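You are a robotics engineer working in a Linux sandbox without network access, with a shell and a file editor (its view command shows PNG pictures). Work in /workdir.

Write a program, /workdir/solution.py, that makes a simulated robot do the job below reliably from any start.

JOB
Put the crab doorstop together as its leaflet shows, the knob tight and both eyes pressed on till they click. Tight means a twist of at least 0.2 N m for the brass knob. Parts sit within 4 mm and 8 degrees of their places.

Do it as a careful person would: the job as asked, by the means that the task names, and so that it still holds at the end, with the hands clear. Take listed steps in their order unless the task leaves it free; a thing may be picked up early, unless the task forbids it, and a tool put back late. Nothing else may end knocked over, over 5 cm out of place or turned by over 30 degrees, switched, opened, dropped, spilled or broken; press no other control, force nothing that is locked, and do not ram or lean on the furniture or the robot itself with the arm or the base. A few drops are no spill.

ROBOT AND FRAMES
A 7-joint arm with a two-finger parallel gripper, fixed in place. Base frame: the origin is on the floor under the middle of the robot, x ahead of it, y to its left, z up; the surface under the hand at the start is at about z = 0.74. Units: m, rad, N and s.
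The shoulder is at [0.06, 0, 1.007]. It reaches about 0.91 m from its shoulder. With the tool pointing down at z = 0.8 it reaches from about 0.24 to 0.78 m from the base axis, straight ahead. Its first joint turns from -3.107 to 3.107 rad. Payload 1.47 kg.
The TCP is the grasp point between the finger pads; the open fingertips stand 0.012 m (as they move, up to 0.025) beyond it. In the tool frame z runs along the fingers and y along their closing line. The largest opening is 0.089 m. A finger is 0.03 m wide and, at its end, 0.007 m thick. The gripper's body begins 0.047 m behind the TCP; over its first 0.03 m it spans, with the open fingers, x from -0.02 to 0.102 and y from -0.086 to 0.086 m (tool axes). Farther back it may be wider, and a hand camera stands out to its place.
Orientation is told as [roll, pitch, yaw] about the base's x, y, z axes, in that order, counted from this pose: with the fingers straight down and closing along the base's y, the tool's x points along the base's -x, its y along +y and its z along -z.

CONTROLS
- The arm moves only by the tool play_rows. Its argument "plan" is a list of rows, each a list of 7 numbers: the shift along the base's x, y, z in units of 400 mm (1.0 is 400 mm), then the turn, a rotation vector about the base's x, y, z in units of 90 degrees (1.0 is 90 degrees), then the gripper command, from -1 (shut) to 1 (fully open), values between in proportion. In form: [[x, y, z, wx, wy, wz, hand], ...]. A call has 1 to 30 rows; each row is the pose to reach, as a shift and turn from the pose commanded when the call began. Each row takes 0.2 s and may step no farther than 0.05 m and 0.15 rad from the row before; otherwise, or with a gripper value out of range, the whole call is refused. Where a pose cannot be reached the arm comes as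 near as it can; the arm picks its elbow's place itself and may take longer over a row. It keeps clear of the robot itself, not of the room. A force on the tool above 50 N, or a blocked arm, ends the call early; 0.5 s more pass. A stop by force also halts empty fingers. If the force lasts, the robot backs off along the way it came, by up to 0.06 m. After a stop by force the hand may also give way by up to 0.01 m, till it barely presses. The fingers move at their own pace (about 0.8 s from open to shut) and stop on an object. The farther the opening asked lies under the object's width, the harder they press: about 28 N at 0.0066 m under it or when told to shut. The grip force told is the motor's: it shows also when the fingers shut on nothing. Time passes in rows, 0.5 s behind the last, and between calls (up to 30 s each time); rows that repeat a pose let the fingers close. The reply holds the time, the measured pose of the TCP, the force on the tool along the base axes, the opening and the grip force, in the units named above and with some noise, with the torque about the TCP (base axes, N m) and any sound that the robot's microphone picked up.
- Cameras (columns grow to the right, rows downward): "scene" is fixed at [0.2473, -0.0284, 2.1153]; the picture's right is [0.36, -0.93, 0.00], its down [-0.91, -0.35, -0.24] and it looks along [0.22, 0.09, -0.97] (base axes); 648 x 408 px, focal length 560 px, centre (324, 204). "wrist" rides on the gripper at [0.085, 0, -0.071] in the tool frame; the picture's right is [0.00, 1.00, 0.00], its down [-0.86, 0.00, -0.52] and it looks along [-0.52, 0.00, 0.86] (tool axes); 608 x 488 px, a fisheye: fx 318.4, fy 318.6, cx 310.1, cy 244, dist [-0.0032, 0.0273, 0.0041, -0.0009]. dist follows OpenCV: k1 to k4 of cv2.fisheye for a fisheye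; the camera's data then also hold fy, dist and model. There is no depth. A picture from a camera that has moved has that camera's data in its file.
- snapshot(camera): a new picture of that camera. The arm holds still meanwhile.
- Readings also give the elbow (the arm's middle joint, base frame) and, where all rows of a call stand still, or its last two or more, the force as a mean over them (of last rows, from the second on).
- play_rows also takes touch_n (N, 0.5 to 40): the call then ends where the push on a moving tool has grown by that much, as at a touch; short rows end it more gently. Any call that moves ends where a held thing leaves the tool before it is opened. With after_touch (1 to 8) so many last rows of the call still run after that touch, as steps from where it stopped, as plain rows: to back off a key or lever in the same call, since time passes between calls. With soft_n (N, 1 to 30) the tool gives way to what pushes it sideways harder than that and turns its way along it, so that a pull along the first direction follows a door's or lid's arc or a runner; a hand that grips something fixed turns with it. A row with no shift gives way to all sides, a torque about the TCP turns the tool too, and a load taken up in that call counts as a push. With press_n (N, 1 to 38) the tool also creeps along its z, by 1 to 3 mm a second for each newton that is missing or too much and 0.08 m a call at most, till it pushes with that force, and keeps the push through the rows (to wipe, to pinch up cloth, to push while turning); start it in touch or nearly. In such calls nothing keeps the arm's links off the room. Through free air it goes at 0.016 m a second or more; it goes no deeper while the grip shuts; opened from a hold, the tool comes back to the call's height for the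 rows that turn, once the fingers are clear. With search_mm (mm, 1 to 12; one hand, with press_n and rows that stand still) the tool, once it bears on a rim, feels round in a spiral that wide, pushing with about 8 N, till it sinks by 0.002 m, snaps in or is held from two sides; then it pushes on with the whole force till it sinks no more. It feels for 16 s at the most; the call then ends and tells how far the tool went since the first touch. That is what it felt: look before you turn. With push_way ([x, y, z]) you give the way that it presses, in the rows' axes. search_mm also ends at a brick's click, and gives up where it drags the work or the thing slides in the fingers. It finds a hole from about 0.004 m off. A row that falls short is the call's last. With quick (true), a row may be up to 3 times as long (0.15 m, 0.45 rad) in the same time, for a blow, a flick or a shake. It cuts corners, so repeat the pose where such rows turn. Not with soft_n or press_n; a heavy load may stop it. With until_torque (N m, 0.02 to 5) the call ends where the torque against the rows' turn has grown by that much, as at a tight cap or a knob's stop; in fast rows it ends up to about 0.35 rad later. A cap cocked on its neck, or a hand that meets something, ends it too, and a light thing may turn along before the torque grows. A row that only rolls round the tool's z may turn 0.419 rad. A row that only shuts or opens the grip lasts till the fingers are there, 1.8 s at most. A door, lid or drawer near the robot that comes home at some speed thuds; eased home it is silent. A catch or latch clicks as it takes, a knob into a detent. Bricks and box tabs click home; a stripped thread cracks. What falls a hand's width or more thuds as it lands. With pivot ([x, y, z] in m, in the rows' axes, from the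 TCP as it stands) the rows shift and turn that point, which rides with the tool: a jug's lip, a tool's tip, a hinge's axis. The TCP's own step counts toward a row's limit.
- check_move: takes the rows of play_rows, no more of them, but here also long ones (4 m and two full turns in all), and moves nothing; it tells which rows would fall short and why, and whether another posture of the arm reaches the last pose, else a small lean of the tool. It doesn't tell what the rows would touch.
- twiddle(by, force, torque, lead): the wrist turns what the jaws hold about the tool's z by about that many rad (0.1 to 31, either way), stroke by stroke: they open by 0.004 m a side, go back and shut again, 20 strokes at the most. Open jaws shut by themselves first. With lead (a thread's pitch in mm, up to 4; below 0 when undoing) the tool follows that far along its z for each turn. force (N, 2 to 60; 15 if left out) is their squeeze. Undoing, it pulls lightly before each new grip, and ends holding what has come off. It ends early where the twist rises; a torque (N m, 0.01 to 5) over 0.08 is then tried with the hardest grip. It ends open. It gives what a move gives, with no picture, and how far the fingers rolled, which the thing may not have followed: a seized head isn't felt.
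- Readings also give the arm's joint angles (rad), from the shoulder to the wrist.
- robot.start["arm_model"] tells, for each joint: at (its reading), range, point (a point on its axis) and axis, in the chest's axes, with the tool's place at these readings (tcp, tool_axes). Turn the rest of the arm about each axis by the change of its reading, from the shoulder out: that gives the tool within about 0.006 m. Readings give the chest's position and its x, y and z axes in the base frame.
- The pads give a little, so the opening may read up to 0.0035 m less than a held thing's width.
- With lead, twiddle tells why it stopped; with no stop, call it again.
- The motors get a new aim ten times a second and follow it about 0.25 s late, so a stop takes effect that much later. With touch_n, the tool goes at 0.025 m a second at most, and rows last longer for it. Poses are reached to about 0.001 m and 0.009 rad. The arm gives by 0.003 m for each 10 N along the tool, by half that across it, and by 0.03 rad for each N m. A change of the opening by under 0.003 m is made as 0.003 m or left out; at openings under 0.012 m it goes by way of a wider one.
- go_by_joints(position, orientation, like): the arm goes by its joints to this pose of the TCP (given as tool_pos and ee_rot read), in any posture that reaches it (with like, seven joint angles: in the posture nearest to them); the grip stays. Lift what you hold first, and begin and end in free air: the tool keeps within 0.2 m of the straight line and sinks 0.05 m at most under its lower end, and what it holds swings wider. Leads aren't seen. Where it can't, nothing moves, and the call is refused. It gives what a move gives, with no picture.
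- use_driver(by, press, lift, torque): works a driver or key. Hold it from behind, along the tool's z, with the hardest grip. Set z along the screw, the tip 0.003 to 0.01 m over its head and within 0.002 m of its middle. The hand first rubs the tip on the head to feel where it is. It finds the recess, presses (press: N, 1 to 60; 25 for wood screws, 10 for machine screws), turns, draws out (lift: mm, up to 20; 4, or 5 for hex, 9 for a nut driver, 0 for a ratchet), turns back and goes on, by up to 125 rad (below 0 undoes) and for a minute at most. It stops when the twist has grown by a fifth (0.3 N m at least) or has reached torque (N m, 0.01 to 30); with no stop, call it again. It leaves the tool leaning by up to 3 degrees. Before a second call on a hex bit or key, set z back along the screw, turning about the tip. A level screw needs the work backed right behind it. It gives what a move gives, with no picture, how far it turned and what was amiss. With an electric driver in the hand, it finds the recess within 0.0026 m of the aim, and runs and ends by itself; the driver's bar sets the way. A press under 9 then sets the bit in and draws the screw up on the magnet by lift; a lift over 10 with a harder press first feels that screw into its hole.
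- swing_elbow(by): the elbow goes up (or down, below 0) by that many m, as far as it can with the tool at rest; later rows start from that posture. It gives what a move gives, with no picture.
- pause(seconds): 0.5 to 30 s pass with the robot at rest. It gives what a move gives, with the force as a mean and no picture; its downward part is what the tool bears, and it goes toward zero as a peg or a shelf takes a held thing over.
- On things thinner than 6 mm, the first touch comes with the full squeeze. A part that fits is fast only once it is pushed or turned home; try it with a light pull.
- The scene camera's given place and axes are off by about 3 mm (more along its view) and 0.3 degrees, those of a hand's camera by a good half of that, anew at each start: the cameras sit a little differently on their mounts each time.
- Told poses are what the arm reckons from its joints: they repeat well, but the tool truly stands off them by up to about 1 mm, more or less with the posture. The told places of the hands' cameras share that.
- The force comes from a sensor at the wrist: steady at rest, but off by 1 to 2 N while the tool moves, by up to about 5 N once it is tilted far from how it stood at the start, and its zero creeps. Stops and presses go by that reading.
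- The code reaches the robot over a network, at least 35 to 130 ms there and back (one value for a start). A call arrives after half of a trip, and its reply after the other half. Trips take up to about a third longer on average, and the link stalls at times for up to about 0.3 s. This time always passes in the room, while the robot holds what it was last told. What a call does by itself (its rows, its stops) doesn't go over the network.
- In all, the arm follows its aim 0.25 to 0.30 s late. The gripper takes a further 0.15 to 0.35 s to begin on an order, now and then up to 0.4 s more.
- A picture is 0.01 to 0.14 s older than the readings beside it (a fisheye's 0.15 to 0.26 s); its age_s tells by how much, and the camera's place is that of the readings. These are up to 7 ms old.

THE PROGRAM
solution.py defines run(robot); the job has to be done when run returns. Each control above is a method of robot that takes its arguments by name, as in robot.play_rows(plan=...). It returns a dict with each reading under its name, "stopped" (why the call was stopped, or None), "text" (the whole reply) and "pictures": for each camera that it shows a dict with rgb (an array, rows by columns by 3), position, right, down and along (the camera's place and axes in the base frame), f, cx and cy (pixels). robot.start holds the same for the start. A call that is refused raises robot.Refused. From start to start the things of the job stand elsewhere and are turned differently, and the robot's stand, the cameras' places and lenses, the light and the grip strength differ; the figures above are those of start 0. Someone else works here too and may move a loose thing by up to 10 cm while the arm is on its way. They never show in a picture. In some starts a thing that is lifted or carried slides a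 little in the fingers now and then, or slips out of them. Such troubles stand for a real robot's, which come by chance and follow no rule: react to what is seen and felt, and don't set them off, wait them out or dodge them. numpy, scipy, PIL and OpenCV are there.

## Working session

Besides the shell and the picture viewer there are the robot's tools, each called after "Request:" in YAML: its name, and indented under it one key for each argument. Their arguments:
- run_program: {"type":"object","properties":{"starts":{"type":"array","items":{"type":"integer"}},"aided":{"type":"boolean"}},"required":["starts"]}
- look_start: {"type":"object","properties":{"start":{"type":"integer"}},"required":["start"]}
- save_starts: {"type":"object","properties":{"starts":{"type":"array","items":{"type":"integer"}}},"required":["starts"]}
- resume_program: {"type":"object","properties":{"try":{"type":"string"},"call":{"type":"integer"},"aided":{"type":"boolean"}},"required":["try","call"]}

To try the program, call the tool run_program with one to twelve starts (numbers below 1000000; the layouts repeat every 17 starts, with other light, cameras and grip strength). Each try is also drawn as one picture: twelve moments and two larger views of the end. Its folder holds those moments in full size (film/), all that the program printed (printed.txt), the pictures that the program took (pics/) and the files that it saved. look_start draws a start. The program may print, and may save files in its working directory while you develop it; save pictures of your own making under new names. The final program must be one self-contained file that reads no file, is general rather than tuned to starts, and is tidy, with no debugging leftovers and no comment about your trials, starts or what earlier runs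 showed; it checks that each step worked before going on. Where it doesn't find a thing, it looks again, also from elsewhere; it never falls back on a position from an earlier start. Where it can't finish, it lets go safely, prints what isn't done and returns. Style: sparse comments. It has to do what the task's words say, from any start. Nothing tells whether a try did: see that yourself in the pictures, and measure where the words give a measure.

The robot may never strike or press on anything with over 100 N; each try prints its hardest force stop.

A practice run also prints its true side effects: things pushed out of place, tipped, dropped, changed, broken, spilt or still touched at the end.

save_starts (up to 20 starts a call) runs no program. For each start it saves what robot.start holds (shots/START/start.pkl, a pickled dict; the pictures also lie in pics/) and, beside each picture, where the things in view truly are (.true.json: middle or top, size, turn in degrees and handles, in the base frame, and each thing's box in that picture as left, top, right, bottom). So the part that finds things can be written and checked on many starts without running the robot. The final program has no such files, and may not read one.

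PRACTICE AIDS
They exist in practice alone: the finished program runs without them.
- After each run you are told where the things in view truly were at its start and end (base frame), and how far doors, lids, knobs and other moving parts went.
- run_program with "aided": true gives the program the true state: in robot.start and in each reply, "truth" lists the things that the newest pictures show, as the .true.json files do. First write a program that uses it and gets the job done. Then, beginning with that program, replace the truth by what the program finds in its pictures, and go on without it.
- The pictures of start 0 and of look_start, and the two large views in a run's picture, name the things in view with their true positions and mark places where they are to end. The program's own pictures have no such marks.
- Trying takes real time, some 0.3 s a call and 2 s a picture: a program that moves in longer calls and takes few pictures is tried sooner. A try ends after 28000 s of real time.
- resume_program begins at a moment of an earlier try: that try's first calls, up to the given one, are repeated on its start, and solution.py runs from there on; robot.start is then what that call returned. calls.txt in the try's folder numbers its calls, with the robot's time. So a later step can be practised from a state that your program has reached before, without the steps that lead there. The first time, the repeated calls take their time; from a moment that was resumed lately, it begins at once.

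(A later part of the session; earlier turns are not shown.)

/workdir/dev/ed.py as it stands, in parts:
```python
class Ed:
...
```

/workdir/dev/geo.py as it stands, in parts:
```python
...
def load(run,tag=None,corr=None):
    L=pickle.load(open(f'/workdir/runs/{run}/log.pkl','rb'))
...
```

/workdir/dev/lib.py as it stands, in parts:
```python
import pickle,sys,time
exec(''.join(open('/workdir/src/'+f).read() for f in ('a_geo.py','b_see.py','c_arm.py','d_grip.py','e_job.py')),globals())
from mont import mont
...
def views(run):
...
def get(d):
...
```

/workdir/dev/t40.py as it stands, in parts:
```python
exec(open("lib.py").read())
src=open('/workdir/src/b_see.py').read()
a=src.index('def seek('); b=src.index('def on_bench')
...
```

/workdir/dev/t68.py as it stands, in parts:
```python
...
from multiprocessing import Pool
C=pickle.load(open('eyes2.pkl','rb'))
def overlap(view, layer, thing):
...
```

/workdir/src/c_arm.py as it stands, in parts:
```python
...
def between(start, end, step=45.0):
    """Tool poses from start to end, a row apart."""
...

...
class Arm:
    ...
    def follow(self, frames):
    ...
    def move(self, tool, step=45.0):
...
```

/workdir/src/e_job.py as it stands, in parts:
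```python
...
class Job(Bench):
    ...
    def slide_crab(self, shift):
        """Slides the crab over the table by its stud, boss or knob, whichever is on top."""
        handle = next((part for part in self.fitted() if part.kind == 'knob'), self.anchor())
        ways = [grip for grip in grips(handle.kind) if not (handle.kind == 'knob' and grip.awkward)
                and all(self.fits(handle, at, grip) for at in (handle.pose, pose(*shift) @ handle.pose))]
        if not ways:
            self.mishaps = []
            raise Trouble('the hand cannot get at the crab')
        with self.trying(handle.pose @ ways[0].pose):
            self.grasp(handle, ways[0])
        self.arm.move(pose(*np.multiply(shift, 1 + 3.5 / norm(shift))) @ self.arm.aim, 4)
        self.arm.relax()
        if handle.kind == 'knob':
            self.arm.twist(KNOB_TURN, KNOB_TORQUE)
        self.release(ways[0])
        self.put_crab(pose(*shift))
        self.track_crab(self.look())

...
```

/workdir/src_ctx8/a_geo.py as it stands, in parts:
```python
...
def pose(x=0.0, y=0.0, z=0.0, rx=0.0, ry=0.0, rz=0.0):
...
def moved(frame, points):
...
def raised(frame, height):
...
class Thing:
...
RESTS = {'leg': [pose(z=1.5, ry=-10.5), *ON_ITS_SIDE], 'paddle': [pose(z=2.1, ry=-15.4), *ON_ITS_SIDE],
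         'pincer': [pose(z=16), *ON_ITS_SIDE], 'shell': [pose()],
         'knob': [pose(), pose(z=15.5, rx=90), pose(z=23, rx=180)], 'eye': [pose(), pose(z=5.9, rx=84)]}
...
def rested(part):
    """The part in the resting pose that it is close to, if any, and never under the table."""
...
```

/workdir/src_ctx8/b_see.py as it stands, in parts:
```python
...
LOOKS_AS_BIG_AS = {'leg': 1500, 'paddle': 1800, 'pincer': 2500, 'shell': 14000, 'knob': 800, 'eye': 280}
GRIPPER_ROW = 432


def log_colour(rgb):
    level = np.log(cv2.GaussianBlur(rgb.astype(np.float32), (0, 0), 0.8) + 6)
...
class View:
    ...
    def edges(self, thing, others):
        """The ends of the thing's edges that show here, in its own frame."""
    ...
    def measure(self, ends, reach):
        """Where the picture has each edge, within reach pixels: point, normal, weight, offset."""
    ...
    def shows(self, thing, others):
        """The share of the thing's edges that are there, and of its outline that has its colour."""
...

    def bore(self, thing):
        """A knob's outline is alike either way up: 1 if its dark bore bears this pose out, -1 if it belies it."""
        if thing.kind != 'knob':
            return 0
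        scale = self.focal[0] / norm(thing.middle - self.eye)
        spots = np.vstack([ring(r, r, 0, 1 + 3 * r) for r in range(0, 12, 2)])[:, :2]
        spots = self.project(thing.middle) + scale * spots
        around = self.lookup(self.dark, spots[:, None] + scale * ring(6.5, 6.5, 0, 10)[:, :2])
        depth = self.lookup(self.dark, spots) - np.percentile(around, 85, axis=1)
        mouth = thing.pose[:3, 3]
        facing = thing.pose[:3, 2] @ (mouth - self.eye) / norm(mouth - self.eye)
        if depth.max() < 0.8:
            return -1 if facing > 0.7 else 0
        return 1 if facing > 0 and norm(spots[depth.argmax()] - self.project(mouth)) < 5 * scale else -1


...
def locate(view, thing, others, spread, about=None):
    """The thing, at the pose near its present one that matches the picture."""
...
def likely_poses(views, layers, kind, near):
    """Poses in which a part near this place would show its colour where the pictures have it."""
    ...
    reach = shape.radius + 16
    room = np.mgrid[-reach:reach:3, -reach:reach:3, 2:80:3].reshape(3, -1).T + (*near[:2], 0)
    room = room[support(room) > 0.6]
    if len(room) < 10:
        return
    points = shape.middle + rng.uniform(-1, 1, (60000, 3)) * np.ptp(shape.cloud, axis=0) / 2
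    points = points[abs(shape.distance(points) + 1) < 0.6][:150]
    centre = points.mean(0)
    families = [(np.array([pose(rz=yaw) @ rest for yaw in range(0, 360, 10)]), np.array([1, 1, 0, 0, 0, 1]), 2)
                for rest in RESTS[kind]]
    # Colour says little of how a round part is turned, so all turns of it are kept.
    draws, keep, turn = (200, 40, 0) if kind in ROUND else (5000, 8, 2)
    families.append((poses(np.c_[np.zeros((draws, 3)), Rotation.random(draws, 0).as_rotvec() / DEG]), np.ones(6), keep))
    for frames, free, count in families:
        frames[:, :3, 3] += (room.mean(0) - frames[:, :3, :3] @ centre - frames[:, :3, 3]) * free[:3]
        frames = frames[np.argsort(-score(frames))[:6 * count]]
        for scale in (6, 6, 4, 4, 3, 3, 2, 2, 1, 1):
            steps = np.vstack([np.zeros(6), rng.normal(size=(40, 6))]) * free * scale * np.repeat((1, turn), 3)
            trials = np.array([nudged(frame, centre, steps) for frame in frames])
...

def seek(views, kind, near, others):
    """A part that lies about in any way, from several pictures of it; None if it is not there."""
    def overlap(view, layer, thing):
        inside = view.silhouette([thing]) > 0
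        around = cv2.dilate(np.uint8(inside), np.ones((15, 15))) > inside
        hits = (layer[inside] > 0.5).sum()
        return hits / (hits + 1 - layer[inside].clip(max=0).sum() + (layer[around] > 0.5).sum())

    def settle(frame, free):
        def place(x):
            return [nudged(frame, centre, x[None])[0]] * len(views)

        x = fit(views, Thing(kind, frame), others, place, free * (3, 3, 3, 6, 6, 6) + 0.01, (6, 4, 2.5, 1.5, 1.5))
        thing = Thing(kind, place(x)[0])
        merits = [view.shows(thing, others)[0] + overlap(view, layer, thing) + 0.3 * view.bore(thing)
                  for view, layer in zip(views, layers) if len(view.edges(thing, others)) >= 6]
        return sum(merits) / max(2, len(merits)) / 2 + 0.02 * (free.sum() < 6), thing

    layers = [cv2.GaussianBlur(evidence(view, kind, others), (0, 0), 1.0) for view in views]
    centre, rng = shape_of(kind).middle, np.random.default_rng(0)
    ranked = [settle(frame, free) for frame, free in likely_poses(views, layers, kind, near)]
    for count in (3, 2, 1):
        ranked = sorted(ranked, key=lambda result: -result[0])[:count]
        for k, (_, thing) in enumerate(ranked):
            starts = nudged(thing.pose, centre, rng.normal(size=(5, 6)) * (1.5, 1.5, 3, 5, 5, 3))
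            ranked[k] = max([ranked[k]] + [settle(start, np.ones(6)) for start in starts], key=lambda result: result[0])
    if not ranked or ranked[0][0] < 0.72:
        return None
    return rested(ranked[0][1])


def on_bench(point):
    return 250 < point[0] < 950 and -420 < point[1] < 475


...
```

```bash
cd /workdir/dev && python - <<'E'
exec(open('ed.py').read()); rep=Ed('b_see.py')
rep('''    def bore(self, thing):
''','''    def crispness(self, thing, others):
        """A shadow is as black as an eye, but its edges are soft: above 0 for an eye, below for a shadow."""
        if thing.kind != 'eye':
            return 0
        _, _, weight, offset = self.measure(moved(thing.pose, self.edges(thing, others)), 2)
        return np.mean(weight * (abs(offset) < 1.1)) - 0.24

    def bore(self, thing):
''')
rep('''def seek(views, kind, near, others):
''','''def outlined_poses(views, kind, near):
    """Poses in which a part that lies on its side near this place has its edges where a picture has some."""
    for k, yaw in enumerate(range(0, 360, 10)):
        thing = Thing(kind, pose(rz=yaw) @ RESTS[kind][1])
        thing.pose = pose(*(near - thing.middle)[:2]) @ thing.pose
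        yield locate(views[k % len(views)], thing, [], (12, 12, 0.01, 0.01, 0.01, 6)).pose, FLAT


def seek(views, kind, near, others):
''')
rep('''    families = [(np.array([pose(rz=yaw) @ rest for yaw in range(0, 360, 10)]), np.array([1, 1, 0, 0, 0, 1]), 2)
                for rest in RESTS[kind]]
''','''    families = [(np.array([pose(rz=yaw) @ rest for yaw in range(0, 360, 10)]), FLAT, 2) for rest in RESTS[kind]]
''')
rep('''GRIPPER_ROW = 432
''','''GRIPPER_ROW = 432
# The shifts and turns that are open to a thing that lies on the table.
FLAT = np.array([1, 1, 0, 0, 0, 1])
''')
rep('''        merits = [view.shows(thing, others)[0] + overlap(view, layer, thing) + 0.3 * view.bore(thing)
                  for view''','''        merits = [view.shows(thing, others)[0] + overlap(view, layer, thing)
                  + 0.3 * view.bore(thing) + 2 * view.crispness(thing, others)
                  for view''')
rep('''    ranked = [settle(frame, free) for frame, free in likely_poses(views, layers, kind, near)]
''','''    guesses = list(likely_poses(views, layers, kind, near))
    if guesses and kind == 'eye':
        guesses += outlined_poses(views, kind, near)
    ranked = [settle(frame, free) for frame, free in guesses]
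''')
rep=Ed('e_job.py')
rep('''        self.arm.move(pose(*np.multiply(shift, 1 + 3.5 / norm(shift))) @ self.arm.aim, 4)
''','''        # The knob is pulled up a little, or the heavy crab would slew round it.
        start, pull = self.arm.aim, 3 * (handle.kind == 'knob')
        end = pose(*np.multiply(shift, 1 + 3.5 / norm(shift))) @ start
        self.arm.follow(between(raised(start, pull), raised(end, pull), 4) + [end])
''')
E
cat > t69.py <<'E'
exec(open('lib.py').read())
import inspect
from multiprocessing import Pool
src=open('/workdir/src/b_see.py').read(); s=src[src.index('def seek('):src.index('def on_bench')]
exec(s.replace('def seek(','def seek2(').replace("    if not ranked or ranked[0][0] < 0.72:\n        return None\n    return rested(ranked[0][1])","    return (ranked[0][0], rested(ranked[0][1])) if ranked else (0, None)"))
C=pickle.load(open('eyes2.pkl','rb'))
C=[c for i,c in enumerate(C) if not (c['run'].endswith('207') and c['k']>260 and i%2)]
def one(i):
    c=C[i]; vs=[get(d)[0] for d in c['V']]; T=get(c['V'][0])[1]; t0=time.process_time()
    m,t=seek2(vs,'eye',c['near'],T)
    d=norm((c['true']-c['near'])[:2]) if c['true'] is not None else 999
    return c['run'][:3],c['run'][-3:],c['k'],round(d),round(m,2),round(norm(t.middle-c['true']),1) if t and c['true'] is not None else 999,round(time.process_time()-t0,1)
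with Pool(2) as p: out=p.map(one,range(len(C)),1)
print('POS',[(o[1],o[2],o[4],o[5]) for o in out if o[3]<36])
print('NEG',[(o[1],o[2],o[3],o[4],o[5]) for o in sorted((o for o in out if o[3]>=36),key=lambda o:-o[4])[:14]])
print('cpu',np.mean([o[6] for o in out]),max(o[6] for o in out))
E
time OMP_NUM_THREADS=1 timeout 570 python t69.py | sed 's/np.float64//g; s/[()]//g; s/, \x27/; \x27/g'
```

```text
v outlined_poses eye[570.5,-142.2,5.9,84.0,1.9,2.1] d [-3.01 -4.75  0.    0.    0.    2.59] shows [0.54 0.67] 26
v outlined_poses eye[578.7,-129.8,5.9,83.8,7.3,8.1] d [ 8.62  6.41 -0.    0.    0.   -0.05] shows [0.63 0.55] 27
v outlined_poses eye[576.5,-129.5,5.9,83.2,13.6,15.0] d [ 9.79  5.64  0.   -0.   -0.   -1.5 ] shows [0.52 0.62] 33
v outlined_poses eye[574.1,-130.8,5.9,82.3,19.6,21.8] d [ 9.99  3.8  -0.    0.    0.   -3.2 ] shows [0.56 0.58] 27
v outlined_poses eye[571.1,-133.3,5.9,80.7,27.8,30.8] d [ 8.85  1.84 -0.   -0.    0.   -2.02] shows [0.6 0.6] 25
v outlined_poses eye[569.7,-134.2,5.9,79.1,33.5,37.2] d [ 9.53  0.55 -0.    0.   -0.   -4.07] shows [0.74 0.82] 34
v outlined_poses eye[565.8,-140.0,5.9,73.3,49.2,54.7] d [ 4.74 -0.79 -0.    0.   -0.    7.78] shows [0.67 0.83] 27
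v outlined_poses eye[564.7,-146.1,5.9,66.5,62.2,69.0] d [ 0.57 -2.85 -0.   -0.    0.   16.15] shows [0.85 0.96] 26
v outlined_poses eye[564.7,-146.0,5.9,65.4,63.9,71.0] d [ 2.3  -3.1  -0.   -0.    0.    8.63] shows [0.7  0.99] 27
v outlined_poses eye[564.7,-146.9,5.9,64.3,65.7,73.0] d [ 3.04 -3.6  -0.    0.   -0.    1.25] shows [0.82 0.96] 34
v outlined_poses eye[564.6,-147.2,5.9,64.4,65.6,72.8] d [ 4.22 -4.11 -0.    0.    0.   -8.94] shows [0.8  0.96] 25
v outlined_poses eye[564.8,-147.5,5.9,63.0,67.7,75.2] d [  5.23  -5.05  -0.    -0.     0.   -15.8 ] shows [0.78 0.99] 27
v outlined_poses eye[565.4,-151.7,5.9,56.1,77.1,85.7] d [  2.49  -4.52  -0.     0.    -0.   -12.01] shows [0.76 0.96] 34
v outlined_poses eye[567.7,-157.3,5.9,45.3,89.1,99.0] d [-1.91 -3.32  0.    0.    0.   -3.86] shows [0.56 0.93] 27
v outlined_poses eye[571.1,-160.0,5.9,35.1,98.3,109.1] d [-4.65 -3.21 -0.    0.    0.    0.65] shows [0.52 0.72] 25
v outlined_poses eye[572.1,-160.8,5.9,31.2,101.4,112.7] d [-4.2  -2.31 -0.    0.   -0.   -4.17] shows [0.55 0.77] 33
v outlined_poses eye[575.6,-163.3,5.9,20.5,109.0,121.1] d [-6.46 -0.64 -0.    0.    0.   -1.3 ] shows [0.52 0.72] 27
v outlined_poses eye[546.0,-144.7,5.9,4.6,118.2,131.3] d [ 28.07 -12.87  -0.    -0.     0.     5.59] shows [0.56 0.  ] 27
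v outlined_poses eye[582.3,-164.2,5.9,1.5,-119.7,-133.0] d [-8.77  1.84  0.   -0.    0.    1.41] shows [0.35 0.57] 34
v outlined_poses eye[585.9,-164.0,5.9,13.3,-113.5,-126.0] d [-9.75  3.56 -0.    0.    0.    3.32] shows [0.48 0.57] 27
v outlined_poses eye[571.2,-150.5,5.9,20.0,-109.3,-121.4] d [  2.37 -12.75  -0.    -0.     0.     0.74] shows [0.52 0.65] 27
v outlined_poses eye[593.4,-162.2,5.9,28.6,-103.4,-114.8] d [-11.03   8.07   0.    -0.     0.     0.9 ] shows [0.38 0.41] 26
v outlined_poses eye[593.2,-161.4,5.9,34.2,-99.1,-110.0] d [-7.69  8.96 -0.   -0.    0.   -1.96] shows [0.59 0.51] 34
v outlined_poses eye[586.2,-152.4,5.9,50.6,-83.5,-92.8] d [-6.28 -1.21  0.   -0.    0.   12.44] shows [0.41 0.93] 27
v outlined_poses eye[586.4,-152.1,5.9,58.0,-74.6,-82.9] d [-4.5  -0.24  0.    0.    0.   15.74] shows [0.59 0.89] 27
v outlined_poses eye[588.5,-147.4,5.9,63.4,-67.1,-74.5] d [-7.52  0.69  0.    0.    0.   16.8 ] shows [0.5  0.93] 34
v outlined_poses eye[587.7,-148.3,5.9,59.3,-72.9,-81.0] d [-4.07  1.17  0.   -0.    0.   -1.75] shows [0.52 0.98] 27
v outlined_poses eye[587.4,-146.0,5.9,67.8,-60.0,-66.6] d [-3.87  1.41  0.   -0.    0.    6.98] shows [0.6  0.95] 25
v outlined_poses eye[588.4,-146.4,5.9,67.8,-59.9,-66.5] d [-0.91  2.79  0.    0.    0.   -2.94] shows [0.65 0.95] 34
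v outlined_poses eye[588.2,-145.0,5.9,68.8,-58.2,-64.6] d [  0.37   2.98   0.    -0.    -0.   -10.46] shows [0.48 0.95] 27
v outlined_poses eye[587.2,-143.5,5.9,72.2,-51.5,-57.2] d [  1.25   2.61  -0.    -0.    -0.   -10.97] shows [0.48 0.96] 25
v outlined_poses eye[596.7,-134.9,5.9,78.6,-35.4,-39.3] d [ 3.41 14.88 -0.    0.   -0.    1.52] shows [0.52 0.45] 27
v outlined_poses eye[595.7,-132.7,5.9,80.3,-29.1,-32.4] d [ 5.91 14.92 -0.    0.    0.    0.11] shows [0.52 0.45] 27
v outlined_poses eye[589.9,-130.9,5.9,82.2,-20.5,-22.7] d [ 4.71 12.15 -0.   -0.    0.    2.05] shows [0.48 0.54] 27
v outlined_poses eye[586.1,-129.9,5.9,83.5,-10.8,-11.9] d [ 4.95 10.66  0.   -0.   -0.    5.33] shows [0.56 0.51] 27
v outlined_poses eye[583.1,-128.5,5.9,84.0,-2.4,-2.7] d [ 5.73 10.32  0.   -0.    0.    6.69] shows [0.56 0.54] 34
v outlined_poses eye[719.8,58.8,5.9,84.0,1.8,2.0] d [28.35 -8.99 -0.   -0.   -0.    2.51] shows [0.48 0.  ] 27
v outlined_poses eye[697.8,45.4,5.9,84.0,2.1,2.3] d [  4.55 -23.35  -0.    -0.     0.    -7.13] shows [0.56 0.  ] 34
v outlined_poses eye[675.7,69.0,5.9,83.1,14.5,16.1] d [-10.04   5.81  -0.    -0.     0.    -0.2 ] shows [0.39 0.04] 33
v outlined_poses eye[718.3,59.2,5.9,81.7,23.0,25.5] d [ 25.26 -22.55   0.     0.     0.     1.37] shows [0.63 0.  ] 27
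v outlined_poses eye[689.4,37.6,5.9,80.9,26.7,29.7] d [-12.92 -24.67  -0.     0.     0.    -3.43] shows [0.33 0.  ] 27
v outlined_poses eye[668.6,64.4,5.9,79.4,32.6,36.2] d [-7.63 10.84  0.   -0.    0.   -5.35] shows [0.32 0.05] 34
v outlined_poses eye[663.0,31.6,5.9,73.9,47.7,53.0] d [-34.74   0.3   -0.     0.     0.     5.65] shows [0.37 0.68] 27
v outlined_poses eye[693.8,37.5,5.9,72.1,51.7,57.4] d [-15.87 -20.75   0.     0.    -0.     1.26] shows [0.44 0.  ] 27
v outlined_poses eye[666.1,55.8,5.9,70.0,55.9,62.1] d [-3.85 12.54  0.   -0.   -0.   -2.77] shows [0.48 0.05] 27
v outlined_poses eye[663.6,30.4,5.9,65.0,64.5,71.7] d [-24.87  15.29  -0.     0.     0.    -0.43] shows [0.7 0.7] 27
v outlined_poses eye[654.9,55.1,5.9,60.7,71.0,78.8] d [ 6.15 23.54 -0.   -0.   -0.   -1.07] shows [0.42 0.  ] 31
v outlined_poses eye[667.5,43.8,5.9,52.2,81.7,90.8] d [-2.59 13.91  0.    0.    0.    4.84] shows [0.48 0.04] 27
v outlined_poses eye[706.7,43.4,5.9,48.2,86.2,95.7] d [-17.91 -19.8   -0.     0.     0.     1.6 ] shows [0.41 0.04] 34
v outlined_poses eye[671.5,15.6,5.9,44.7,89.6,99.6] d [-17.56  28.27  -0.    -0.    -0.    -3.04] shows [0.68 0.  ] 28
v outlined_poses eye[671.8,38.1,5.9,36.0,97.6,108.4] d [ 4.01 13.26 -0.   -0.    0.   -0.47] shows [0.38 0.04] 26
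v outlined_poses eye[715.0,28.0,5.9,22.4,107.7,119.7] d [-34.09  -0.66   0.     0.     0.     6.48] shows [0.41 0.  ] 34
v outlined_poses eye[695.3,21.3,5.9,17.3,111.0,123.3] d [-15.3   18.09  -0.    -0.     0.     2.26] shows [0.68 0.  ] 25
v outlined_poses eye[679.0,33.0,5.9,8.6,116.1,128.9] d [ 8.33 11.57  0.   -0.   -0.    1.51] shows [0.38 0.05] 26
v outlined_poses eye[721.2,35.0,5.9,2.0,-119.5,-132.7] d [-29.75   7.83  -0.    -0.     0.     1.9 ] shows [0.59 0.  ] 34
v outlined_poses eye[699.1,17.4,5.9,10.5,-115.0,-127.8] d [-0.97 26.14  0.   -0.    0.    0.42] shows [0.52 0.  ] 27
v outlined_poses eye[687.7,34.2,5.9,19.7,-109.5,-121.6] d [10.74  6.01  0.   -0.   -0.    0.4 ] shows [0.31 0.04] 26
v outlined_poses eye[730.2,37.9,5.9,20.4,-109.1,-121.1] d [-24.9   22.    -0.    -0.     0.    -8.78] shows [0.44 0.  ] 27
v outlined_poses eye[711.2,24.0,5.9,33.9,-99.3,-110.2] d [ 4.97 24.19 -0.    0.   -0.   -2.24] shows [0.37 0.  ] 27
v outlined_poses eye[695.1,39.6,5.9,43.6,-90.8,-100.8] d [ 9.63  0.38 -0.   -0.   -0.    1.27] shows [0.44 0.04] 25
v outlined_poses eye[692.1,21.9,5.9,50.9,-83.2,-92.4] d [28.6   4.8   0.    0.    0.    2.93] shows [0.48 0.77] 27
v outlined_poses eye[716.1,31.6,5.9,55.3,-78.0,-86.7] d [13.82 18.84 -0.    0.   -0.    0.7 ] shows [0.44 0.  ] 27
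v outlined_poses eye[698.7,47.6,5.9,60.6,-71.1,-78.9] d [ 6.28 -4.   -0.    0.    0.    0.94] shows [0.52 0.04] 27
v outlined_poses eye[741.0,53.6,5.9,63.7,-66.6,-74.0] d [ 1.68 37.14 -0.   -0.    0.   -2.57] shows [0.54 0.  ] 26
v outlined_poses eye[714.7,29.6,5.9,68.4,-58.9,-65.4] d [29.29  5.97 -0.    0.    0.   -1.41] shows [0.53 0.  ] 34
v outlined_poses eye[698.5,54.0,5.9,70.0,-56.0,-62.2] d [ 3.6  -6.3  -0.    0.   -0.   -7.36] shows [0.48 0.04] 27
v outlined_poses eye[716.4,45.8,5.9,74.1,-47.4,-52.7] d [20.64  4.39 -0.    0.   -0.   -5.26] shows [0.54 0.03] 26
v outlined_poses eye[712.4,35.3,5.9,78.4,-35.8,-39.7] d [28.81 -9.22  0.    0.    0.    0.94] shows [0.52 0.  ] 33
v outlined_poses eye[694.2,62.1,5.9,78.9,-34.1,-37.9] d [-2.29 -5.46 -0.    0.   -0.   -6.77] shows [0.44 0.05] 27
v outlined_poses eye[724.3,57.4,5.9,82.1,-20.9,-23.2] d [27.41  5.85  0.    0.   -0.    1.47] shows [0.58 0.01] 26
v outlined_poses eye[701.4,44.4,5.9,83.5,-10.7,-11.9] dv outlined_poses eye[676.2,49.7,5.9,83.9,4.7,5.2] d [-12.43  16.88  -0.    -0.     0.     6.42] shows [0.52 0.68] 27
v outlined_poses eye[690.8,57.5,5.9,82.9,16.0,17.8] d [ 8.54 23.72 -0.    0.    0.   11.84] shows [0.44 0.  ] 25
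v outlined_poses eye[675.8,22.4,5.9,83.6,9.8,10.8] d [-11.47  -6.19  -0.    -0.    -0.    -6.69] shows [0.65 0.73] 31
v outlined_poses eye[674.0,48.6,5.9,82.9,16.2,18.0] d [ 1.45 19.29 -0.    0.   -0.   -7.91] shows [0.48 0.67] 25
v outlined_poses eye[689.5,54.0,5.9,81.5,24.1,26.8] d [22.27 12.79 -0.   -0.   -0.   -7.06] shows [0.52 0.  ] 25
v outlined_poses eye[670.5,18.0,5.9,80.8,27.0,30.0] d [-13.46  -0.08  -0.     0.    -0.   -13.  ] shows [0.52 0.75] 33
v outlined_poses eye[663.3,46.4,5.9,75.3,44.4,49.3] d [ 9.87 22.5  -0.   -0.    0.    1.03] shows [0.59 0.7 ] 27
v outlined_poses eye[647.6,29.5,5.9,71.8,52.4,58.2] d [-5.46 29.26 -0.    0.    0.    2.28] shows [0.7  0.59] 33
v outlined_poses eye[662.4,8.9,5.9,68.4,58.9,65.4] d [-15.82  11.4   -0.     0.     0.     1.46] shows [0.54 0.69] 26
v outlined_poses eye[661.4,44.1,5.9,64.7,65.0,72.2] d [23.71 14.79 -0.    0.    0.    0.23] shows [0.65 0.67] 26
v outlined_poses eye[646.8,23.1,5.9,62.9,67.8,75.3] d [ 9.97 28.31 -0.   -0.    0.   -5.69] shows [0.76 0.58] 34
v outlined_poses eye[664.3,7.8,5.9,59.3,72.9,80.9] d [-3.48 14.67  0.   -0.   -0.   -8.3 ] shows [0.63 0.73] 27
v outlined_poses eye[663.3,35.2,5.9,48.7,85.6,95.1] d [25.54  2.08  0.    0.   -0.    0.72] shows [0.64 0.74] 33
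v outlined_poses eye[648.7,16.6,5.9,50.9,83.2,92.4] d [ 22.8   20.56  -0.    -0.    -0.   -12.92] shows [0.65 0.58] 26
v outlined_poses eye[670.5,0.2,5.9,26.6,104.9,116.5] d [ 0.93 14.69  0.    0.   -0.   11.56] shows [0.52 0.69] 25
v outlined_poses eye[672.5,28.4,5.9,19.8,109.5,121.6] d [ 18.01 -11.34  -0.    -0.    -0.     9.52] shows [0.66 0.76] 32
v outlined_poses eye[692.7,34.2,5.9,13.6,113.3,125.8] d [  0.93 -26.83  -0.     0.     0.     6.35] shows [0.3 0. ] 27
v outlined_poses eye[723.3,18.2,5.9,16.1,111.8,124.2] d [-34.45 -16.37   0.    -0.    -0.    -6.36] shows [0.5 0. ] 26
v outlined_poses eye[677.3,27.9,5.9,0.9,120.0,133.3] d [ 11.35 -20.05  -0.     0.    -0.    -0.89] shows [0.58 0.73] 31
v outlined_poses eye[696.0,32.6,5.9,0.2,-120.4,-133.7] d [ -9.34 -23.29  -0.    -0.    -0.    -9.82] shows [0.62 0.  ] 34
v outlined_poses eye[729.6,18.9,5.9,28.7,-103.3,-114.8] d [-37.92   2.86  -0.     0.     0.    11.01] shows [0.52 0.  ] 25
v outlined_poses eye[683.8,29.9,5.9,26.8,-104.7,-116.3] d [ -0.57 -23.19   0.     0.     0.    -1.25] shows [0.56 0.74] 32
v outlined_poses eye[705.7,40.4,5.9,37.1,-96.7,-107.4] d [-25.95 -16.9   -0.     0.     0.     1.95] shows [0.47 0.  ] 34
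v outlined_poses eye[684.7,2.4,5.9,44.5,-89.8,-99.8] d [16.33 -4.01  0.   -0.    0.    2.76] shows [0.46 0.69] 26
v outlined_poses eye[692.1,35.7,5.9,50.1,-84.0,-93.3] d [-15.02 -17.21  -0.     0.     0.     1.64] shows [0.38 0.74] 32
v outlined_poses eye[713.7,30.4,5.9,54.0,-79.7,-88.5] d [-17.95   7.56   0.     0.    -0.    -1.81] shows [0.56 0.  ] 32
v outlined_poses eye[694.9,3.2,5.9,59.4,-72.8,-80.8] d [15.82 -3.36 -0.   -0.   -0.   -1.57] shows [0.41 0.66] 27
v outlined_poses eye[694.7,41.8,5.9,61.9,-69.3,-76.9] d [-21.42  -6.49   0.    -0.     0.    -6.41] shows [0.65 0.67] 26
v outlined_poses eye[711.8,55.5,5.9,72.6,-50.6,-56.2] d [-30.57  16.41   0.     0.     0.    10.25] shows [0.5 0. ] 34
v outlined_poses eye[694.4,13.6,5.9,73.9,-47.7,-53.0] d [ 8.31 -9.39  0.   -0.    0.    4.32] shows [0.5 0.7] 26
v outlined_poses eye[687.8,42.8,5.9,76.2,-42.2,-46.9] d [-19.9   -2.02   0.     0.    -0.     2.01] shows [0.46 0.7 ] 26
v outlined_poses eye[710.9,52.1,5.9,78.9,-34.3,-38.1] d [-10.    24.94   0.    -0.     0.     2.95] shows [0.41 0.  ] 27
v outlined_poses eye[685.1,21.0,5.9,82.1,-20.8,-23.1] d [ -3.13 -14.29  -0.    -0.    -0.    11.54] shows [0.38 0.77] 34
v outlined_poses eye[681.5,49.1,5.9,83.1,-14.6,-16.2] d [-20.62   8.81   0.    -0.    -0.    10.1 ] shows [0.64 0.73] 28
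v outlined_poses eye[696.8,59.3,5.9,83.7,-8.9,-9.9] d [-5.65 26.9   0.    0.   -0.    7.88] shows [0.63 0.  ] 27
v outlined_poses eye[679.9,23.8,5.9,83.9,-5.7,-6.3] d [ -9.22 -10.59  -0.     0.     0.     2.27] shows [0.48 0.72] 33
v outlined_poses eye[724.1,-14.0,5.9,84.0,2.9,3.2] d [ -4.84 -12.68   0.     0.     0.     3.89] shows [0.44 0.68] 27
v outlined_poses eye[704.7,-16.7,5.9,83.9,5.5,6.1] d [-24.38 -11.13   0.    -0.    -0.    -2.46] shows [0.5  0.63] 26
v outlined_poses eye[718.1,-31.0,5.9,83.4,11.4,12.7] d [-16.06 -24.86   0.    -0.    -0.    -4.37] shows [0.5  0.63] 32
v outlined_poses eye[735.9,-34.3,5.9,81.7,23.0,25.6] d [ -4.17 -33.65   0.     0.     0.     1.46] shows [0.59 0.01] 27
v outlined_poses eye[727.8,-39.5,5.9,80.8,27.1,30.1] d [-17.35 -31.39   0.     0.    -0.    -2.87] shows [0.63 0.04] 27
v outlined_poses eye[711.2,-33.2,5.9,79.7,31.6,35.1] d [-26.21 -11.34   0.     0.    -0.    -6.75] shows [0.47 0.61] 32
v outlined_poses eye[709.5,-12.9,5.9,77.0,39.9,44.3] d [-8.95  4.83  0.    0.    0.   -5.22] shows [0.52 0.7 ] 27
v outlined_poses eye[746.2,-18.8,5.9,76.1,42.5,47.2] d [  1.23 -30.4    0.     0.    -0.   -11.61] shows [0.63 0.86] 27
v outlined_poses eye[705.9,-40.5,5.9,68.4,58.9,65.4] d [-30.23   5.61   0.     0.     0.     1.49] shows [0.58 0.68] 26
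v outlined_poses eye[706.5,-20.4,5.9,67.5,60.5,67.2] d [-6.52  9.93  0.   -0.    0.   -6.2 ] shows [0.3  0.84] 27
v outlined_poses eye[685.5,-43.0,5.9,53.5,80.2,89.1] d [-21.16  35.37   0.     0.     0.    12.6 ] shows [0.84 0.78] 37
v outlined_poses eye[700.0,-51.8,5.9,60.8,70.9,78.8] d [-25.75  27.64  -0.    -0.    -0.   -11.17] shows [0.63 0.83] 27
v outlined_poses eye[708.6,-29.9,5.9,49.1,85.2,94.6] d [-3.77 13.16  0.    0.   -0.    0.1 ] shows [0.41 0.94] 34
v outlined_poses eye[687.4,-45.7,5.9,40.6,93.5,103.9] d [ 2.28 39.8  -0.   -0.    0.    3.02] shows [0.56 0.78] 32
v outlined_poses eye[712.5,-56.3,5.9,34.2,99.1,110.0] d [-14.75  30.59   0.    -0.    -0.     1.97] shows [0.58 0.79] 26
v outlined_poses eye[716.1,-36.0,5.9,21.5,108.3,120.3] d [-0.01 13.12 -0.    0.    0.    7.52] shows [0.52 0.81] 33
v outlined_poses eye[703.6,-47.2,5.9,15.1,112.4,124.8] d [12.36 27.48 -0.   -0.   -0.    4.7 ] shows [0.42 0.7 ] 26
v outlined_poses eye[720.5,-59.7,5.9,8.6,116.1,128.9] d [ 0.38 34.11  0.    0.    0.    1.51] shows [0.61 0.69] 33
v outlined_poses eye[723.3,-37.4,5.9,2.8,-119.1,-132.3] d [ 5.66 11.07  0.   -0.    0.    2.67] shows [0.47 0.72] 34
v outlined_poses eye[738.5,-60.7,5.9,16.9,-111.3,-123.6] d [-1.32 35.29  0.   -0.    0.    7.3 ] shows [0.7  0.04] 27
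v outlined_poses eye[748.0,-67.2,5.9,24.0,-106.7,-118.5] d [ 0.31 44.14  0.   -0.   -0.    5.35] shows [0.61 0.01] 38
v outlined_poses eye[731.0,-35.9,5.9,27.0,-104.5,-116.1] d [ 9.27  7.63  0.   -0.   -0.   -0.98] shows [0.62 0.72] 34
< truncated lines 129-3414 >
... 29
v outlined_poses eye[697.7,-57.4,5.9,55.4,78.0,86.6] d [-20.59 -15.19  -0.     0.    -0.    -0.74] shows [0.69 0.  ] 26
v outlined_poses eye[701.0,-48.8,5.9,47.3,87.1,96.7] d [-14.99 -18.77  -0.    -0.    -0.     2.96] shows [0.69 0.16] 32
v outlined_poses eye[655.1,-43.7,5.9,40.8,93.4,103.7] d [17.58 15.79  0.   -0.    0.    2.8 ] shows [0.5 0.1] 26
v outlined_poses eye[667.1,-53.0,5.9,30.0,102.3,113.6] d [ 7.15 11.75 -0.    0.    0.    7.28] shows [0.48 0.  ] 25
v outlined_poses eye[667.3,-47.2,5.9,26.3,105.1,116.7] d [13.92  5.04 -0.   -0.    0.    1.94] shows [0.62 0.02] [-18.98  -8.72   0.     0.    -0.    -5.67] shows [0.63 0.02] 27
v outlined_poses eye[679.6,109.1,5.9,21.8,-108.2,-120.1] d [13.59  0.5   0.   -0.   -0.    2.8 ] shows [0.58 0.01] 26
v outlined_poses eye[678.7,121.3,5.9,28.1,-103.8,-115.3] d [ 10.31 -13.07  -0.     0.    -0.     0.27] shows [0.56 0.  ] 34
v outlined_poses eye[680.6,104.5,5.9,35.5,-98.0,-108.8] d [19.36 -0.76 -0.   -0.   -0.   -0.15] shows [0.5  0.04] 32
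v outlined_poses eye[681.4,110.1,5.9,29.7,-102.6,-113.9] d [ 16.36  -7.27   0.     0.    -0.   -17.68] shows [0.64 0.02] 25
v outlined_poses eye[682.9,124.3,5.9,40.6,-93.6,-103.9] d [  3.94 -15.99  -0.     0.    -0.   -13.13] shows [0.56 0.  ] 34
v outlined_poses eye[723.2,127.0,5.9,55.6,-77.6,-86.2] d [-13.08  20.3   -0.     0.    -0.     1.25] shows [0.52 0.  ] 27
v outlined_poses eye[694.4,116.9,5.9,63.2,-67.4,-74.8] d [ 7.78 -4.45 -0.   -0.    0.    6.37] shows [0.48 0.  ] 27
v outlined_poses eye[705.3,156.3,5.9,64.6,-65.2,-72.4] d [-30.36   4.89   0.    -0.    -0.    -0.48] shows [0.62 0.  ] 26
v outlined_poses eye[686.4,127.6,5.9,72.9,-50.0,-55.5] d [ -1.87 -13.66  -0.    -0.    -0.    11.12] shows [0.5  0.16] 32
v outlined_poses eye[693.4,123.6,5.9,72.8,-50.3,-55.8] d [ 4.07 -8.14  0.   -0.    0.    0.72] shows [0.52 0.  ] 27
v outlined_poses eye[690.1,135.5,5.9,75.6,-43.7,-48.5] d [-7.22 -5.8  -0.    0.   -0.   -0.07] shows [0.56 0.  ] 27
v outlined_poses eye[674.0,122.2,5.9,76.5,-41.3,-45.8] d [ -6.08 -25.54  -0.    -0.     0.    -6.64] shows [0.38 0.35] 32
v outlined_poses eye[690.5,128.7,5.9,78.6,-35.3,-39.2] d [ 0.22 -8.7   0.    0.    0.   -8.36] shows [0.48 0.  ] 27
v outlined_poses eye[683.9,142.3,5.9,81.8,-22.4,-24.8] d [-11.62  -0.33  -0.     0.     0.    -0.55] shows [0.48 0.  ] 25
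v outlined_poses eye[676.0,136.7,5.9,83.1,-14.8,-16.4] d [-14.86  -6.45  -0.     0.     0.    -0.2 ] shows [0.41 0.19] 32
v outlined_poses eye[682.2,132.2,5.9,83.5,-10.3,-11.4] d [-6.66 -7.27 -0.   -0.    0.   -4.05] shows [0.38 0.  ] 34
v outlined_poses eye[670.0,143.2,5.9,83.7,8.6,9.5] d [-18.83   6.26  -0.    -0.     0.    11.72] shows [0.42 0.02] 26
v outlined_poses eye[705.1,149.1,5.9,83.9,4.8,5.4] d [20.3   8.91 -0.   -0.   -0.   -3.39] shows [0.52 0.  ] 27
v outlined_poses eye[667.5,135.5,5.9,82.8,17.0,18.9] d [-16.29   5.17   0.    -0.     0.     3.25] shows [0.5  0.03] 34
v outlined_poses eye[666.8,140.7,5.9,82.0,21.5,23.8] d [-11.02  12.65  -0.     0.    -0.    -0.67] shows [0.46 0.  ] 26
v outlined_poses eye[659.4,134.0,5.9,80.5,28.6,31.8] d [-16.48  13.78  -0.    -0.     0.    -0.87] shows [0.59 0.03] 27
v outlined_poses eye[701.6,136.0,5.9,75.4,44.1,49.0] d [ 17.07 -14.84  -0.    -0.     0.    10.65] shows [0.42 0.  ] 31
v outlined_poses eye[659.4,134.6,5.9,74.7,46.0,51.1] d [-5.95 18.12 -0.   -0.   -0.    3.31] shows [0.59 0.09] 27
v outlined_poses eye[693.4,141.0,5.9,75.8,43.2,48.0] d [ 17.1  -11.05   0.    -0.    -0.   -10.61] shows [0.67 0.  ] 27
v outlined_poses eye[696.4,128.3,5.9,65.1,64.4,71.6] d [  5.08 -19.25   0.     0.     0.     9.43] shows [0.44 0.  ] 34
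v outlined_poses eye[656.6,123.9,5.9,62.3,68.7,76.4] d [-0.56 19.83  0.   -0.   -0.    5.65] shows [0.52 0.34] 27
v outlined_poses eye[663.2,121.2,5.9,53.6,80.1,89.0] d [ 1.21 13.4  -0.    0.    0.   12.45] shows [0.48 0.18] 27
v outlined_poses eye[670.5,116.2,5.9,51.4,82.7,91.8] d [-1.52  7.61  0.    0.    0.    6.26] shows [0.59 0.  ] 27
v outlined_poses eye[668.6,125.3,5.9,48.7,85.6,95.1] d [10.86  4.68  0.    0.   -0.    0.78] shows [0.47 0.  ] 34
v outlined_poses eye[666.0,115.9,5.9,40.6,93.6,103.9] d [ 8.07 10.55 -0.   -0.    0.    3.12] shows [0.6  0.21] 25
v outlined_poses eye[664.0,104.7,5.9,36.3,97.3,108.1] d [ 6.29 18.65 -0.    0.    0.   -0.86] shows [0.44 0.29] 25
v outlined_poses eye[661.4,113.6,5.9,39.0,95.0,105.5] d [ 18.31  10.69   0.    -0.    -0.   -14.63] shows [0.65 0.38] 34
v outlined_poses eye[705.8,125.6,5.9,5.9,117.5,130.5] d [-15.52 -19.35   0.    -0.    -0.    14.23] shows [0.63 0.  ] 27
v outlined_poses eye[715.1,122.0,5.9,2.1,-119.4,-132.6] d [-26.26 -14.6   -0.     0.     0.    12.01] shows [0.63 0.02] 27
v outlined_poses eye[713.3,134.1,5.9,1.4,-119.8,-133.0] d [-24.42 -22.08   0.     0.    -0.     1.37] shows [0.69 0.  ] 32
v outlined_poses eye[707.5,125.5,5.9,5.3,-117.8,-130.9] d [-18.56 -10.2    0.     0.    -0.    -4.86] shows [0.63 0.  ] 27
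v outlined_poses eye[679.6,109.4,5.9,22.2,-107.9,-119.8] d [13.89 -1.46  0.    0.    0.    3.23] shows [0.69 0.  ] 26
v outlined_poses eye[678.3,121.7,5.9,28.4,-103.5,-115.0] d [ 10.53 -15.33   0.     0.    -0.     0.71] shows [0.53 0.  ] 34
v outlined_poses eye[681.0,104.8,5.9,34.9,-98.5,-109.4] d [18.68 -2.48  0.   -0.   -0.   -0.96] shows [0.31 0.02] 32
v outlined_poses eye[680.3,109.7,5.9,27.7,-104.0,-115.5] d [ 16.82  -9.54   0.     0.    -0.   -20.15] shows [0.6  0.03] 25
v outlined_poses eye[690.5,118.7,5.9,51.2,-82.9,-92.1] d [ 4.17 -8.14  0.   -0.    0.    3.38] shows [0.37 0.  ] 27
v outlined_poses eye[723.5,126.8,5.9,55.3,-78.0,-86.7] d [-14.    19.22   0.    -0.    -0.     0.7 ] shows [0.56 0.  ] 27
v outlined_poses eye[693.9,116.3,5.9,61.9,-69.4,-77.0] d [ 7.19 -6.12  0.   -0.   -0.    3.45] shows [0.44 0.  ] 27
v outlined_poses eye[705.0,154.2,5.9,63.5,-66.9,-74.2] d [-29.7    3.69   0.     0.    -0.    -2.9 ] shows [0.41 0.  ] 27
v outlined_poses eye[686.1,128.5,5.9,73.8,-48.1,-53.4] d [ -4.45 -14.56   0.    -0.     0.    13.82] shows [0.62 0.17] 32
v outlined_poses eye[691.7,127.0,5.9,75.2,-44.7,-49.6] d [-1.38 -8.94 -0.   -0.    0.    8.58] shows [0.41 0.  ] 27
v outlined_poses eye[688.9,137.2,5.9,77.1,-39.7,-44.1] d [-11.05  -6.1    0.     0.     0.     5.53] shows [0.52 0.  ] 27
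v outlined_poses eye[673.9,122.3,5.9,76.6,-41.0,-45.5] d [ -7.9  -25.36  -0.    -0.    -0.    -6.28] shows [0.47 0.38] 32
v outlined_poses eye[688.4,128.4,5.9,80.3,-29.1,-32.3] d [-2.94 -9.78  0.   -0.   -0.    0.15] shows [0.44 0.01] 34
v outlined_poses eye[682.7,142.3,5.9,82.4,-19.5,-21.7] d [-14.29  -0.11  -0.     0.     0.     3.35] shows [0.44 0.  ] 25
v outlined_poses eye[675.3,137.1,5.9,83.3,-12.9,-14.3] d [-17.1   -5.3   -0.     0.     0.     2.39] shows [0.38 0.21] 32
v outlined_poses eye[682.6,134.4,5.9,83.1,-14.7,-16.3] d [ -7.86  -3.84  -0.     0.    -0.   -10.06] shows [0.35 0.  ] 34
v outlined_poses eye[673.8,-38.6,5.9,83.9,-3.8,-4.2] d [ 20.46 -22.25  -0.    -0.     0.    -5.16] shows [0.44 0.02] 27
v outlined_poses eye[631.6,-19.1,5.9,83.9,4.9,5.5] d [-19.72   0.83  -0.    -0.     0.    -3.25] shows [0.54 0.61] 26
v outlined_poses eye[627.3,-19.1,5.9,82.8,16.7,18.5] d [-21.19   5.62   0.    -0.    -0.     2.74] shows [0.53 0.47] 34
v outlined_poses eye[623.8,-20.9,5.9,82.0,21.4,23.8] d [-21.68   9.13  -0.    -0.     0.    -0.73] shows [0.48 0.47] 27
v outlined_poses eye[660.1,-21.3,5.9,79.1,33.4,37.1] d [  9.99 -10.99  -0.     0.     0.     5.78] shows [0.59 0.44] 27
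v outlined_poses eye[629.4,-22.1,5.9,76.5,41.3,45.8] d [-10.22  10.18  -0.     0.    -0.     6.68] shows [0.47 0.63] 34
v outlined_poses eye[665.5,-20.0,5.9,76.9,40.2,44.6] d [ 13.69 -18.61   0.     0.     0.    -4.84] shows [0.42 0.44] 26
v outlined_poses eye[626.9,-27.3,5.9,70.6,54.8,60.8] d [-7.63 12.86 -0.   -0.    0.    5.6 ] shows [0.7  0.71] 27
v outlined_poses eye[626.8,-31.4,5.9,65.3,64.1,71.2] d [-7.17 13.23 -0.    0.    0.    8.93] shows [0.74 0.75] 27
v outlined_poses eye[627.0,-33.0,5.9,62.5,68.4,76.0] d [-4.14 13.92 -0.    0.    0.    5.19] shows [0.74 0.86] 27
v outlined_poses eye[628.5,-38.6,5.9,52.5,81.4,90.5] d [-5.32 13.71 -0.   -0.    0.   14.43] shows [1.   0.94] 26
v outlined_poses eye[628.8,-39.0,5.9,51.7,82.3,91.4] d [-1.16 14.12 -0.    0.    0.    5.72] shows [1.   0.91] 27
v outlined_poses eye[628.8,-38.9,5.9,51.3,82.7,91.9] d [ 3.5  13.8  -0.    0.   -0.   -3.63] shows [0.89 0.97] 27
v outlined_poses eye[628.6,-38.9,5.9,51.5,82.6,91.7] d [  8.21  12.96  -0.    -0.    -0.   -13.86] shows [1.   0.94] 25
v outlined_poses eye[628.9,-39.2,5.9,50.8,83.3,92.5] d [ 12.09  11.16  -0.    -0.    -0.   -22.78] shows [0.89 0.93] 27
v outlined_poses eye[670.7,-48.2,5.9,26.2,105.1,116.8] d [-24.74  -4.37  -0.    -0.    -0.     2.03] shows [0.65 0.05] 34
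v outlined_poses eye[667.7,-50.1,5.9,15.7,112.0,124.4] d 34
v outlined_poses eye[661.9,-48.8,5.9,19.1,109.9,122.1] d [21.29  5.74  0.   -0.   -0.    0.32] shows [0.46 0.05] 26
v outlined_poses eye[669.5,-54.2,5.9,17.9,110.7,122.9] d [15.65  5.73  0.    0.    0.   -8.37] shows [0.5  0.02] 26
v outlined_poses eye[716.5,-60.4,5.9,9.2,-115.8,-128.6] d [-28.38   8.92  -0.    -0.     0.     9.05] shows [0.59 0.04] 34
v outlined_poses eye[706.9,-61.8,5.9,0.6,120.2,133.4] d [-14.52  13.26  -0.     0.    -0.   -10.59] shows [0.59 0.04] 27
v outlined_poses eye[715.6,-68.5,5.9,10.2,-115.2,-128.0] d [-15.77  24.69   0.     0.    -0.    -9.87] shows [0.57 0.  ] 28
v outlined_poses eye[655.8,-46.2,5.9,31.8,-101.0,-112.1] d [ 31.54 -22.39  -0.    -0.     0.     4.97] shows [0.61 0.57] 33
v outlined_poses eye[673.3,-35.4,5.9,46.3,-88.1,-97.9] d [  9.   -24.77   0.    -0.    -0.    15.41] shows [0.62 0.5 ] 32
v outlined_poses eye[680.3,-40.6,5.9,45.8,-88.6,-98.4] d [  6.23 -17.46   0.    -0.     0.     4.66] shows [0.63 0.49] 27
v outlined_poses eye[681.8,-29.8,5.9,51.5,-82.6,-91.7] d [ -4.84 -22.54   0.     0.     0.     3.88] shows [0.41 0.51] 34
v outlined_poses eye[675.5,-33.9,5.9,53.1,-80.7,-89.6] d [ -0.48 -26.11   0.    -0.    -0.    -3.25] shows [0.53 0.45] 32
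v outlined_poses eye[679.5,-42.9,5.9,57.0,-76.0,-84.4] d [  5.31 -20.28   0.    -0.     0.    -6.32] shows [0.63 0.25] 27
v outlined_poses eye[719.3,-39.2,5.9,65.9,-63.1,-70.1] d [ 0.23 18.72  0.    0.    0.    2.52] shows [0.6  0.03] 25
v outlined_poses eye[712.4,-47.6,5.9,66.2,-62.7,-69.6] d [12.7   9.93  0.    0.   -0.   -6.88] shows [0.69 0.11] 32
v outlined_poses eye[691.1,-33.7,5.9,73.8,-48.1,-53.4] d [-3.97 -7.83  0.   -0.    0.    3.83] shows [0.48 0.  ] 27
v outlined_poses eye[690.5,-30.1,5.9,72.6,-50.6,-56.2] d [-6.48 -5.98  0.   -0.    0.   -9.75] shows [0.26 0.32] 27
v outlined_poses eye[683.0,-19.5,5.9,79.3,-32.9,-36.6] d [-18.23  -3.87   0.     0.     0.     4.9 ] shows [0.47 0.02] 34
v outlined_poses eye[679.0,-32.6,5.9,82.0,-21.4,-23.8] d [-11.09 -13.47   0.     0.     0.    10.73] shows [0.56 0.  ] 34
v outlined_poses eye[679.1,-21.5,5.9,82.8,-16.9,-18.7] d [-16.49  -1.85  -0.     0.     0.     6.97] shows [0.62 0.02] 26
v outlined_poses eye[670.7,-27.1,5.9,83.0,-15.4,-17.1] d [-20.42  -7.22  -0.    -0.    -0.    -1.01] shows [0.42 0.01] 26
v outlined_poses eye[676.3,-35.6,5.9,82.9,-16.3,-18.1] d [-12.2  -11.23   0.     0.    -0.   -12.21] shows [0.62 0.  ] 34
 [-20.8    2.61  -0.     0.    -0.     4.08] shows [0.44 0.03] 27
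v outlined_poses eye[674.7,-55.3,5.9,14.1,113.0,125.5] d [-25.64   9.87   0.    -0.    -0.    -4.25] shows [0.62 0.  ] 26
v outlined_poses eye[674.0,-49.1,5.9,15.1,112.4,124.8] d [-20.61   7.84   0.    -0.    -0.   -15.34] shows [0.56 0.03] 34
v outlined_poses eye[646.7,-48.8,5.9,10.0,-115.3,-128.1] d [10.    6.07  0.   -0.   -0.   -0.08] shows [0.59 0.54] 27
v outlined_poses eye[634.1,-41.1,5.9,12.1,-114.2,-126.8] d [22.3  -7.53 -0.    0.   -0.   -7.91] shows [0.48 0.41] 25
v outlined_poses eye[637.0,-41.7,5.9,25.7,-105.5,-117.2] d [20.6  -9.48 -0.   -0.    0.   -2.67] shows [0.56 0.5 ] 34
v outlined_poses eye[678.1,-36.3,5.9,46.2,-88.1,-97.9] d [-14.12   9.14   0.    -0.     0.    15.36] shows [0.5  0.52] 34
v outlined_poses eye[684.1,-41.6,5.9,45.4,-89.0,-98.8] d [-9.99 19.32 -0.    0.    0.    4.03] shows [0.59 0.47] 27
v outlined_poses eye[650.9,-45.6,5.9,49.8,-84.5,-93.8] d [15.81 -6.24 -0.    0.    0.    1.01] shows [0.56 0.52] 27
v outlined_poses eye[679.4,-34.2,5.9,52.2,-81.8,-90.8] d [-3.82 13.79  0.    0.   -0.   -4.93] shows [0.65 0.51] 34
v outlined_poses eye[651.1,-37.3,5.9,61.9,-69.3,-76.9] d [  8.71 -13.29  -0.     0.     0.     3.6 ] shows [0.52 0.78] 27
v outlined_poses eye[650.9,-34.1,5.9,66.2,-62.6,-69.5] d [  5.28 -14.94  -0.     0.     0.     3.2 ] shows [0.44 0.88] 27
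v outlined_poses eye[649.8,-29.8,5.9,72.9,-50.0,-55.5] d [  0.37 -16.21  -0.    -0.    -0.    11.17] shows [0.53 0.97] 32
v outlined_poses eye[650.1,-30.4,5.9,72.2,-51.6,-57.3] d [  0.38 -16.04  -0.    -0.    -0.    -1.14] shows [0.56 0.91] 27
v outlined_poses eye[649.0,-28.2,5.9,74.9,-45.4,-50.4] d [ -2.74 -15.93  -0.    -0.     0.    -2.38] shows [0.48 0.94] 27
v outlined_poses eye[648.5,-27.2,5.9,76.5,-41.3,-45.8] d [ -4.4  -15.17  -0.    -0.     0.    -6.65] shows [0.53 0.93] 32
v outlined_poses eye[648.9,-27.2,5.9,77.2,-39.4,-43.8] d [ -4.41 -14.12   0.     0.    -0.   -14.07] shows [0.68 0.86] 34
v outlined_poses eye[683.9,-22.8,5.9,82.4,-19.0,-21.1] d [23.38  8.    0.   -0.   -0.    4.  ] shows [0.68 0.02] 25
v outlined_poses eye[675.5,-28.1,5.9,82.8,-16.6,-18.5] d [20.54 -4.27  0.   -0.    0.   -2.73] shows [0.52 0.01] 27
v outlined_poses eye[649.0,-13.4,5.9,83.7,-8.9,-9.9] d [-7.    1.94 -0.   -0.    0.   -2.17] shows [0.47 0.91] 34
POS ['t16', 79, 0.85, 0.9; '117', 61, 1.09, 1.3; '211', 65, 1.05, 1.0; '200', 58, 1.0, 1.2; '200', 75, 0.84, 1.2; '200', 102, 0.83, 1.2; '200', 129, 0.83, 1.2; '201', 54, 1.12, 1.3; '201', 71, 0.87, 1.8; '201', 84, 1.06, 0.5; '202', 49, 0.91, 1.3; '202', 62, 1.07, 0.3; '202', 76, 1.01, 1.1; '203', 51, 0.89, 0.3; '203', 68, 0.87, 0.8; '203', 80, 1.03, 0.7; '204', 52, 1.05, 1.2; '204', 65, 1.16, 0.6; '204', 77, 1.1, 0.8; '204', 84, 1.11, 0.5; '204', 93, 1.03, 1.5; '205', 53, 0.93, 7.0; '205', 66, 0.99, 0.8; '205', 73, 0.99, 0.8; '205', 80, 0.97, 0.8; '205', 92, 1.1, 0.3; '206', 51, 0.82, 0.6; '206', 81, 0.82, 0.6; '206', 108, 0.78, 0.6; '206', 135, 0.87, 0.6; '206', 152, 0.75, 1.7; '207', 55, 1.04, 0.5; '207', 72, 1.01, 1.2; '207', 99, 1.01, 1.1; '207', 132, 1.0, 1.1; '207', 159, 0.95, 0.7; '207', 186, 0.95, 1.2; '207', 213, 0.97, 1.3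; '207', 348, 0.98, 1.1; '207', 375, 1.0, 1.1; '207', 402, 1.0, 1.1]
NEG ['200', 78, 44, 0.82, 1.3; '200', 105, 44, 0.79, 1.2; '207', 342, 127, 0.67, 156.0; '206', 123, 112, 0.66, 105.5; '207', 234, 127, 0.66, 157.2; '207', 153, 127, 0.6, 157.0; '207', 261, 127, 0.6, 156.6; '207', 75, 127, 0.59, 157.8; '207', 126, 127, 0.59, 160.7; '207', 198, 183, 0.59, 186.1; '207', 267, 50, 0.59, 11.3; '207', 180, 127, 0.58, 153.8; '207', 252, 184, 0.58, 189.3; '207', 111, 184, 0.56, 179.7]
cpu 7.3264462809917354 10.6
real	7m49.070s
user	14m54.159s
sys	0m31.228s
```

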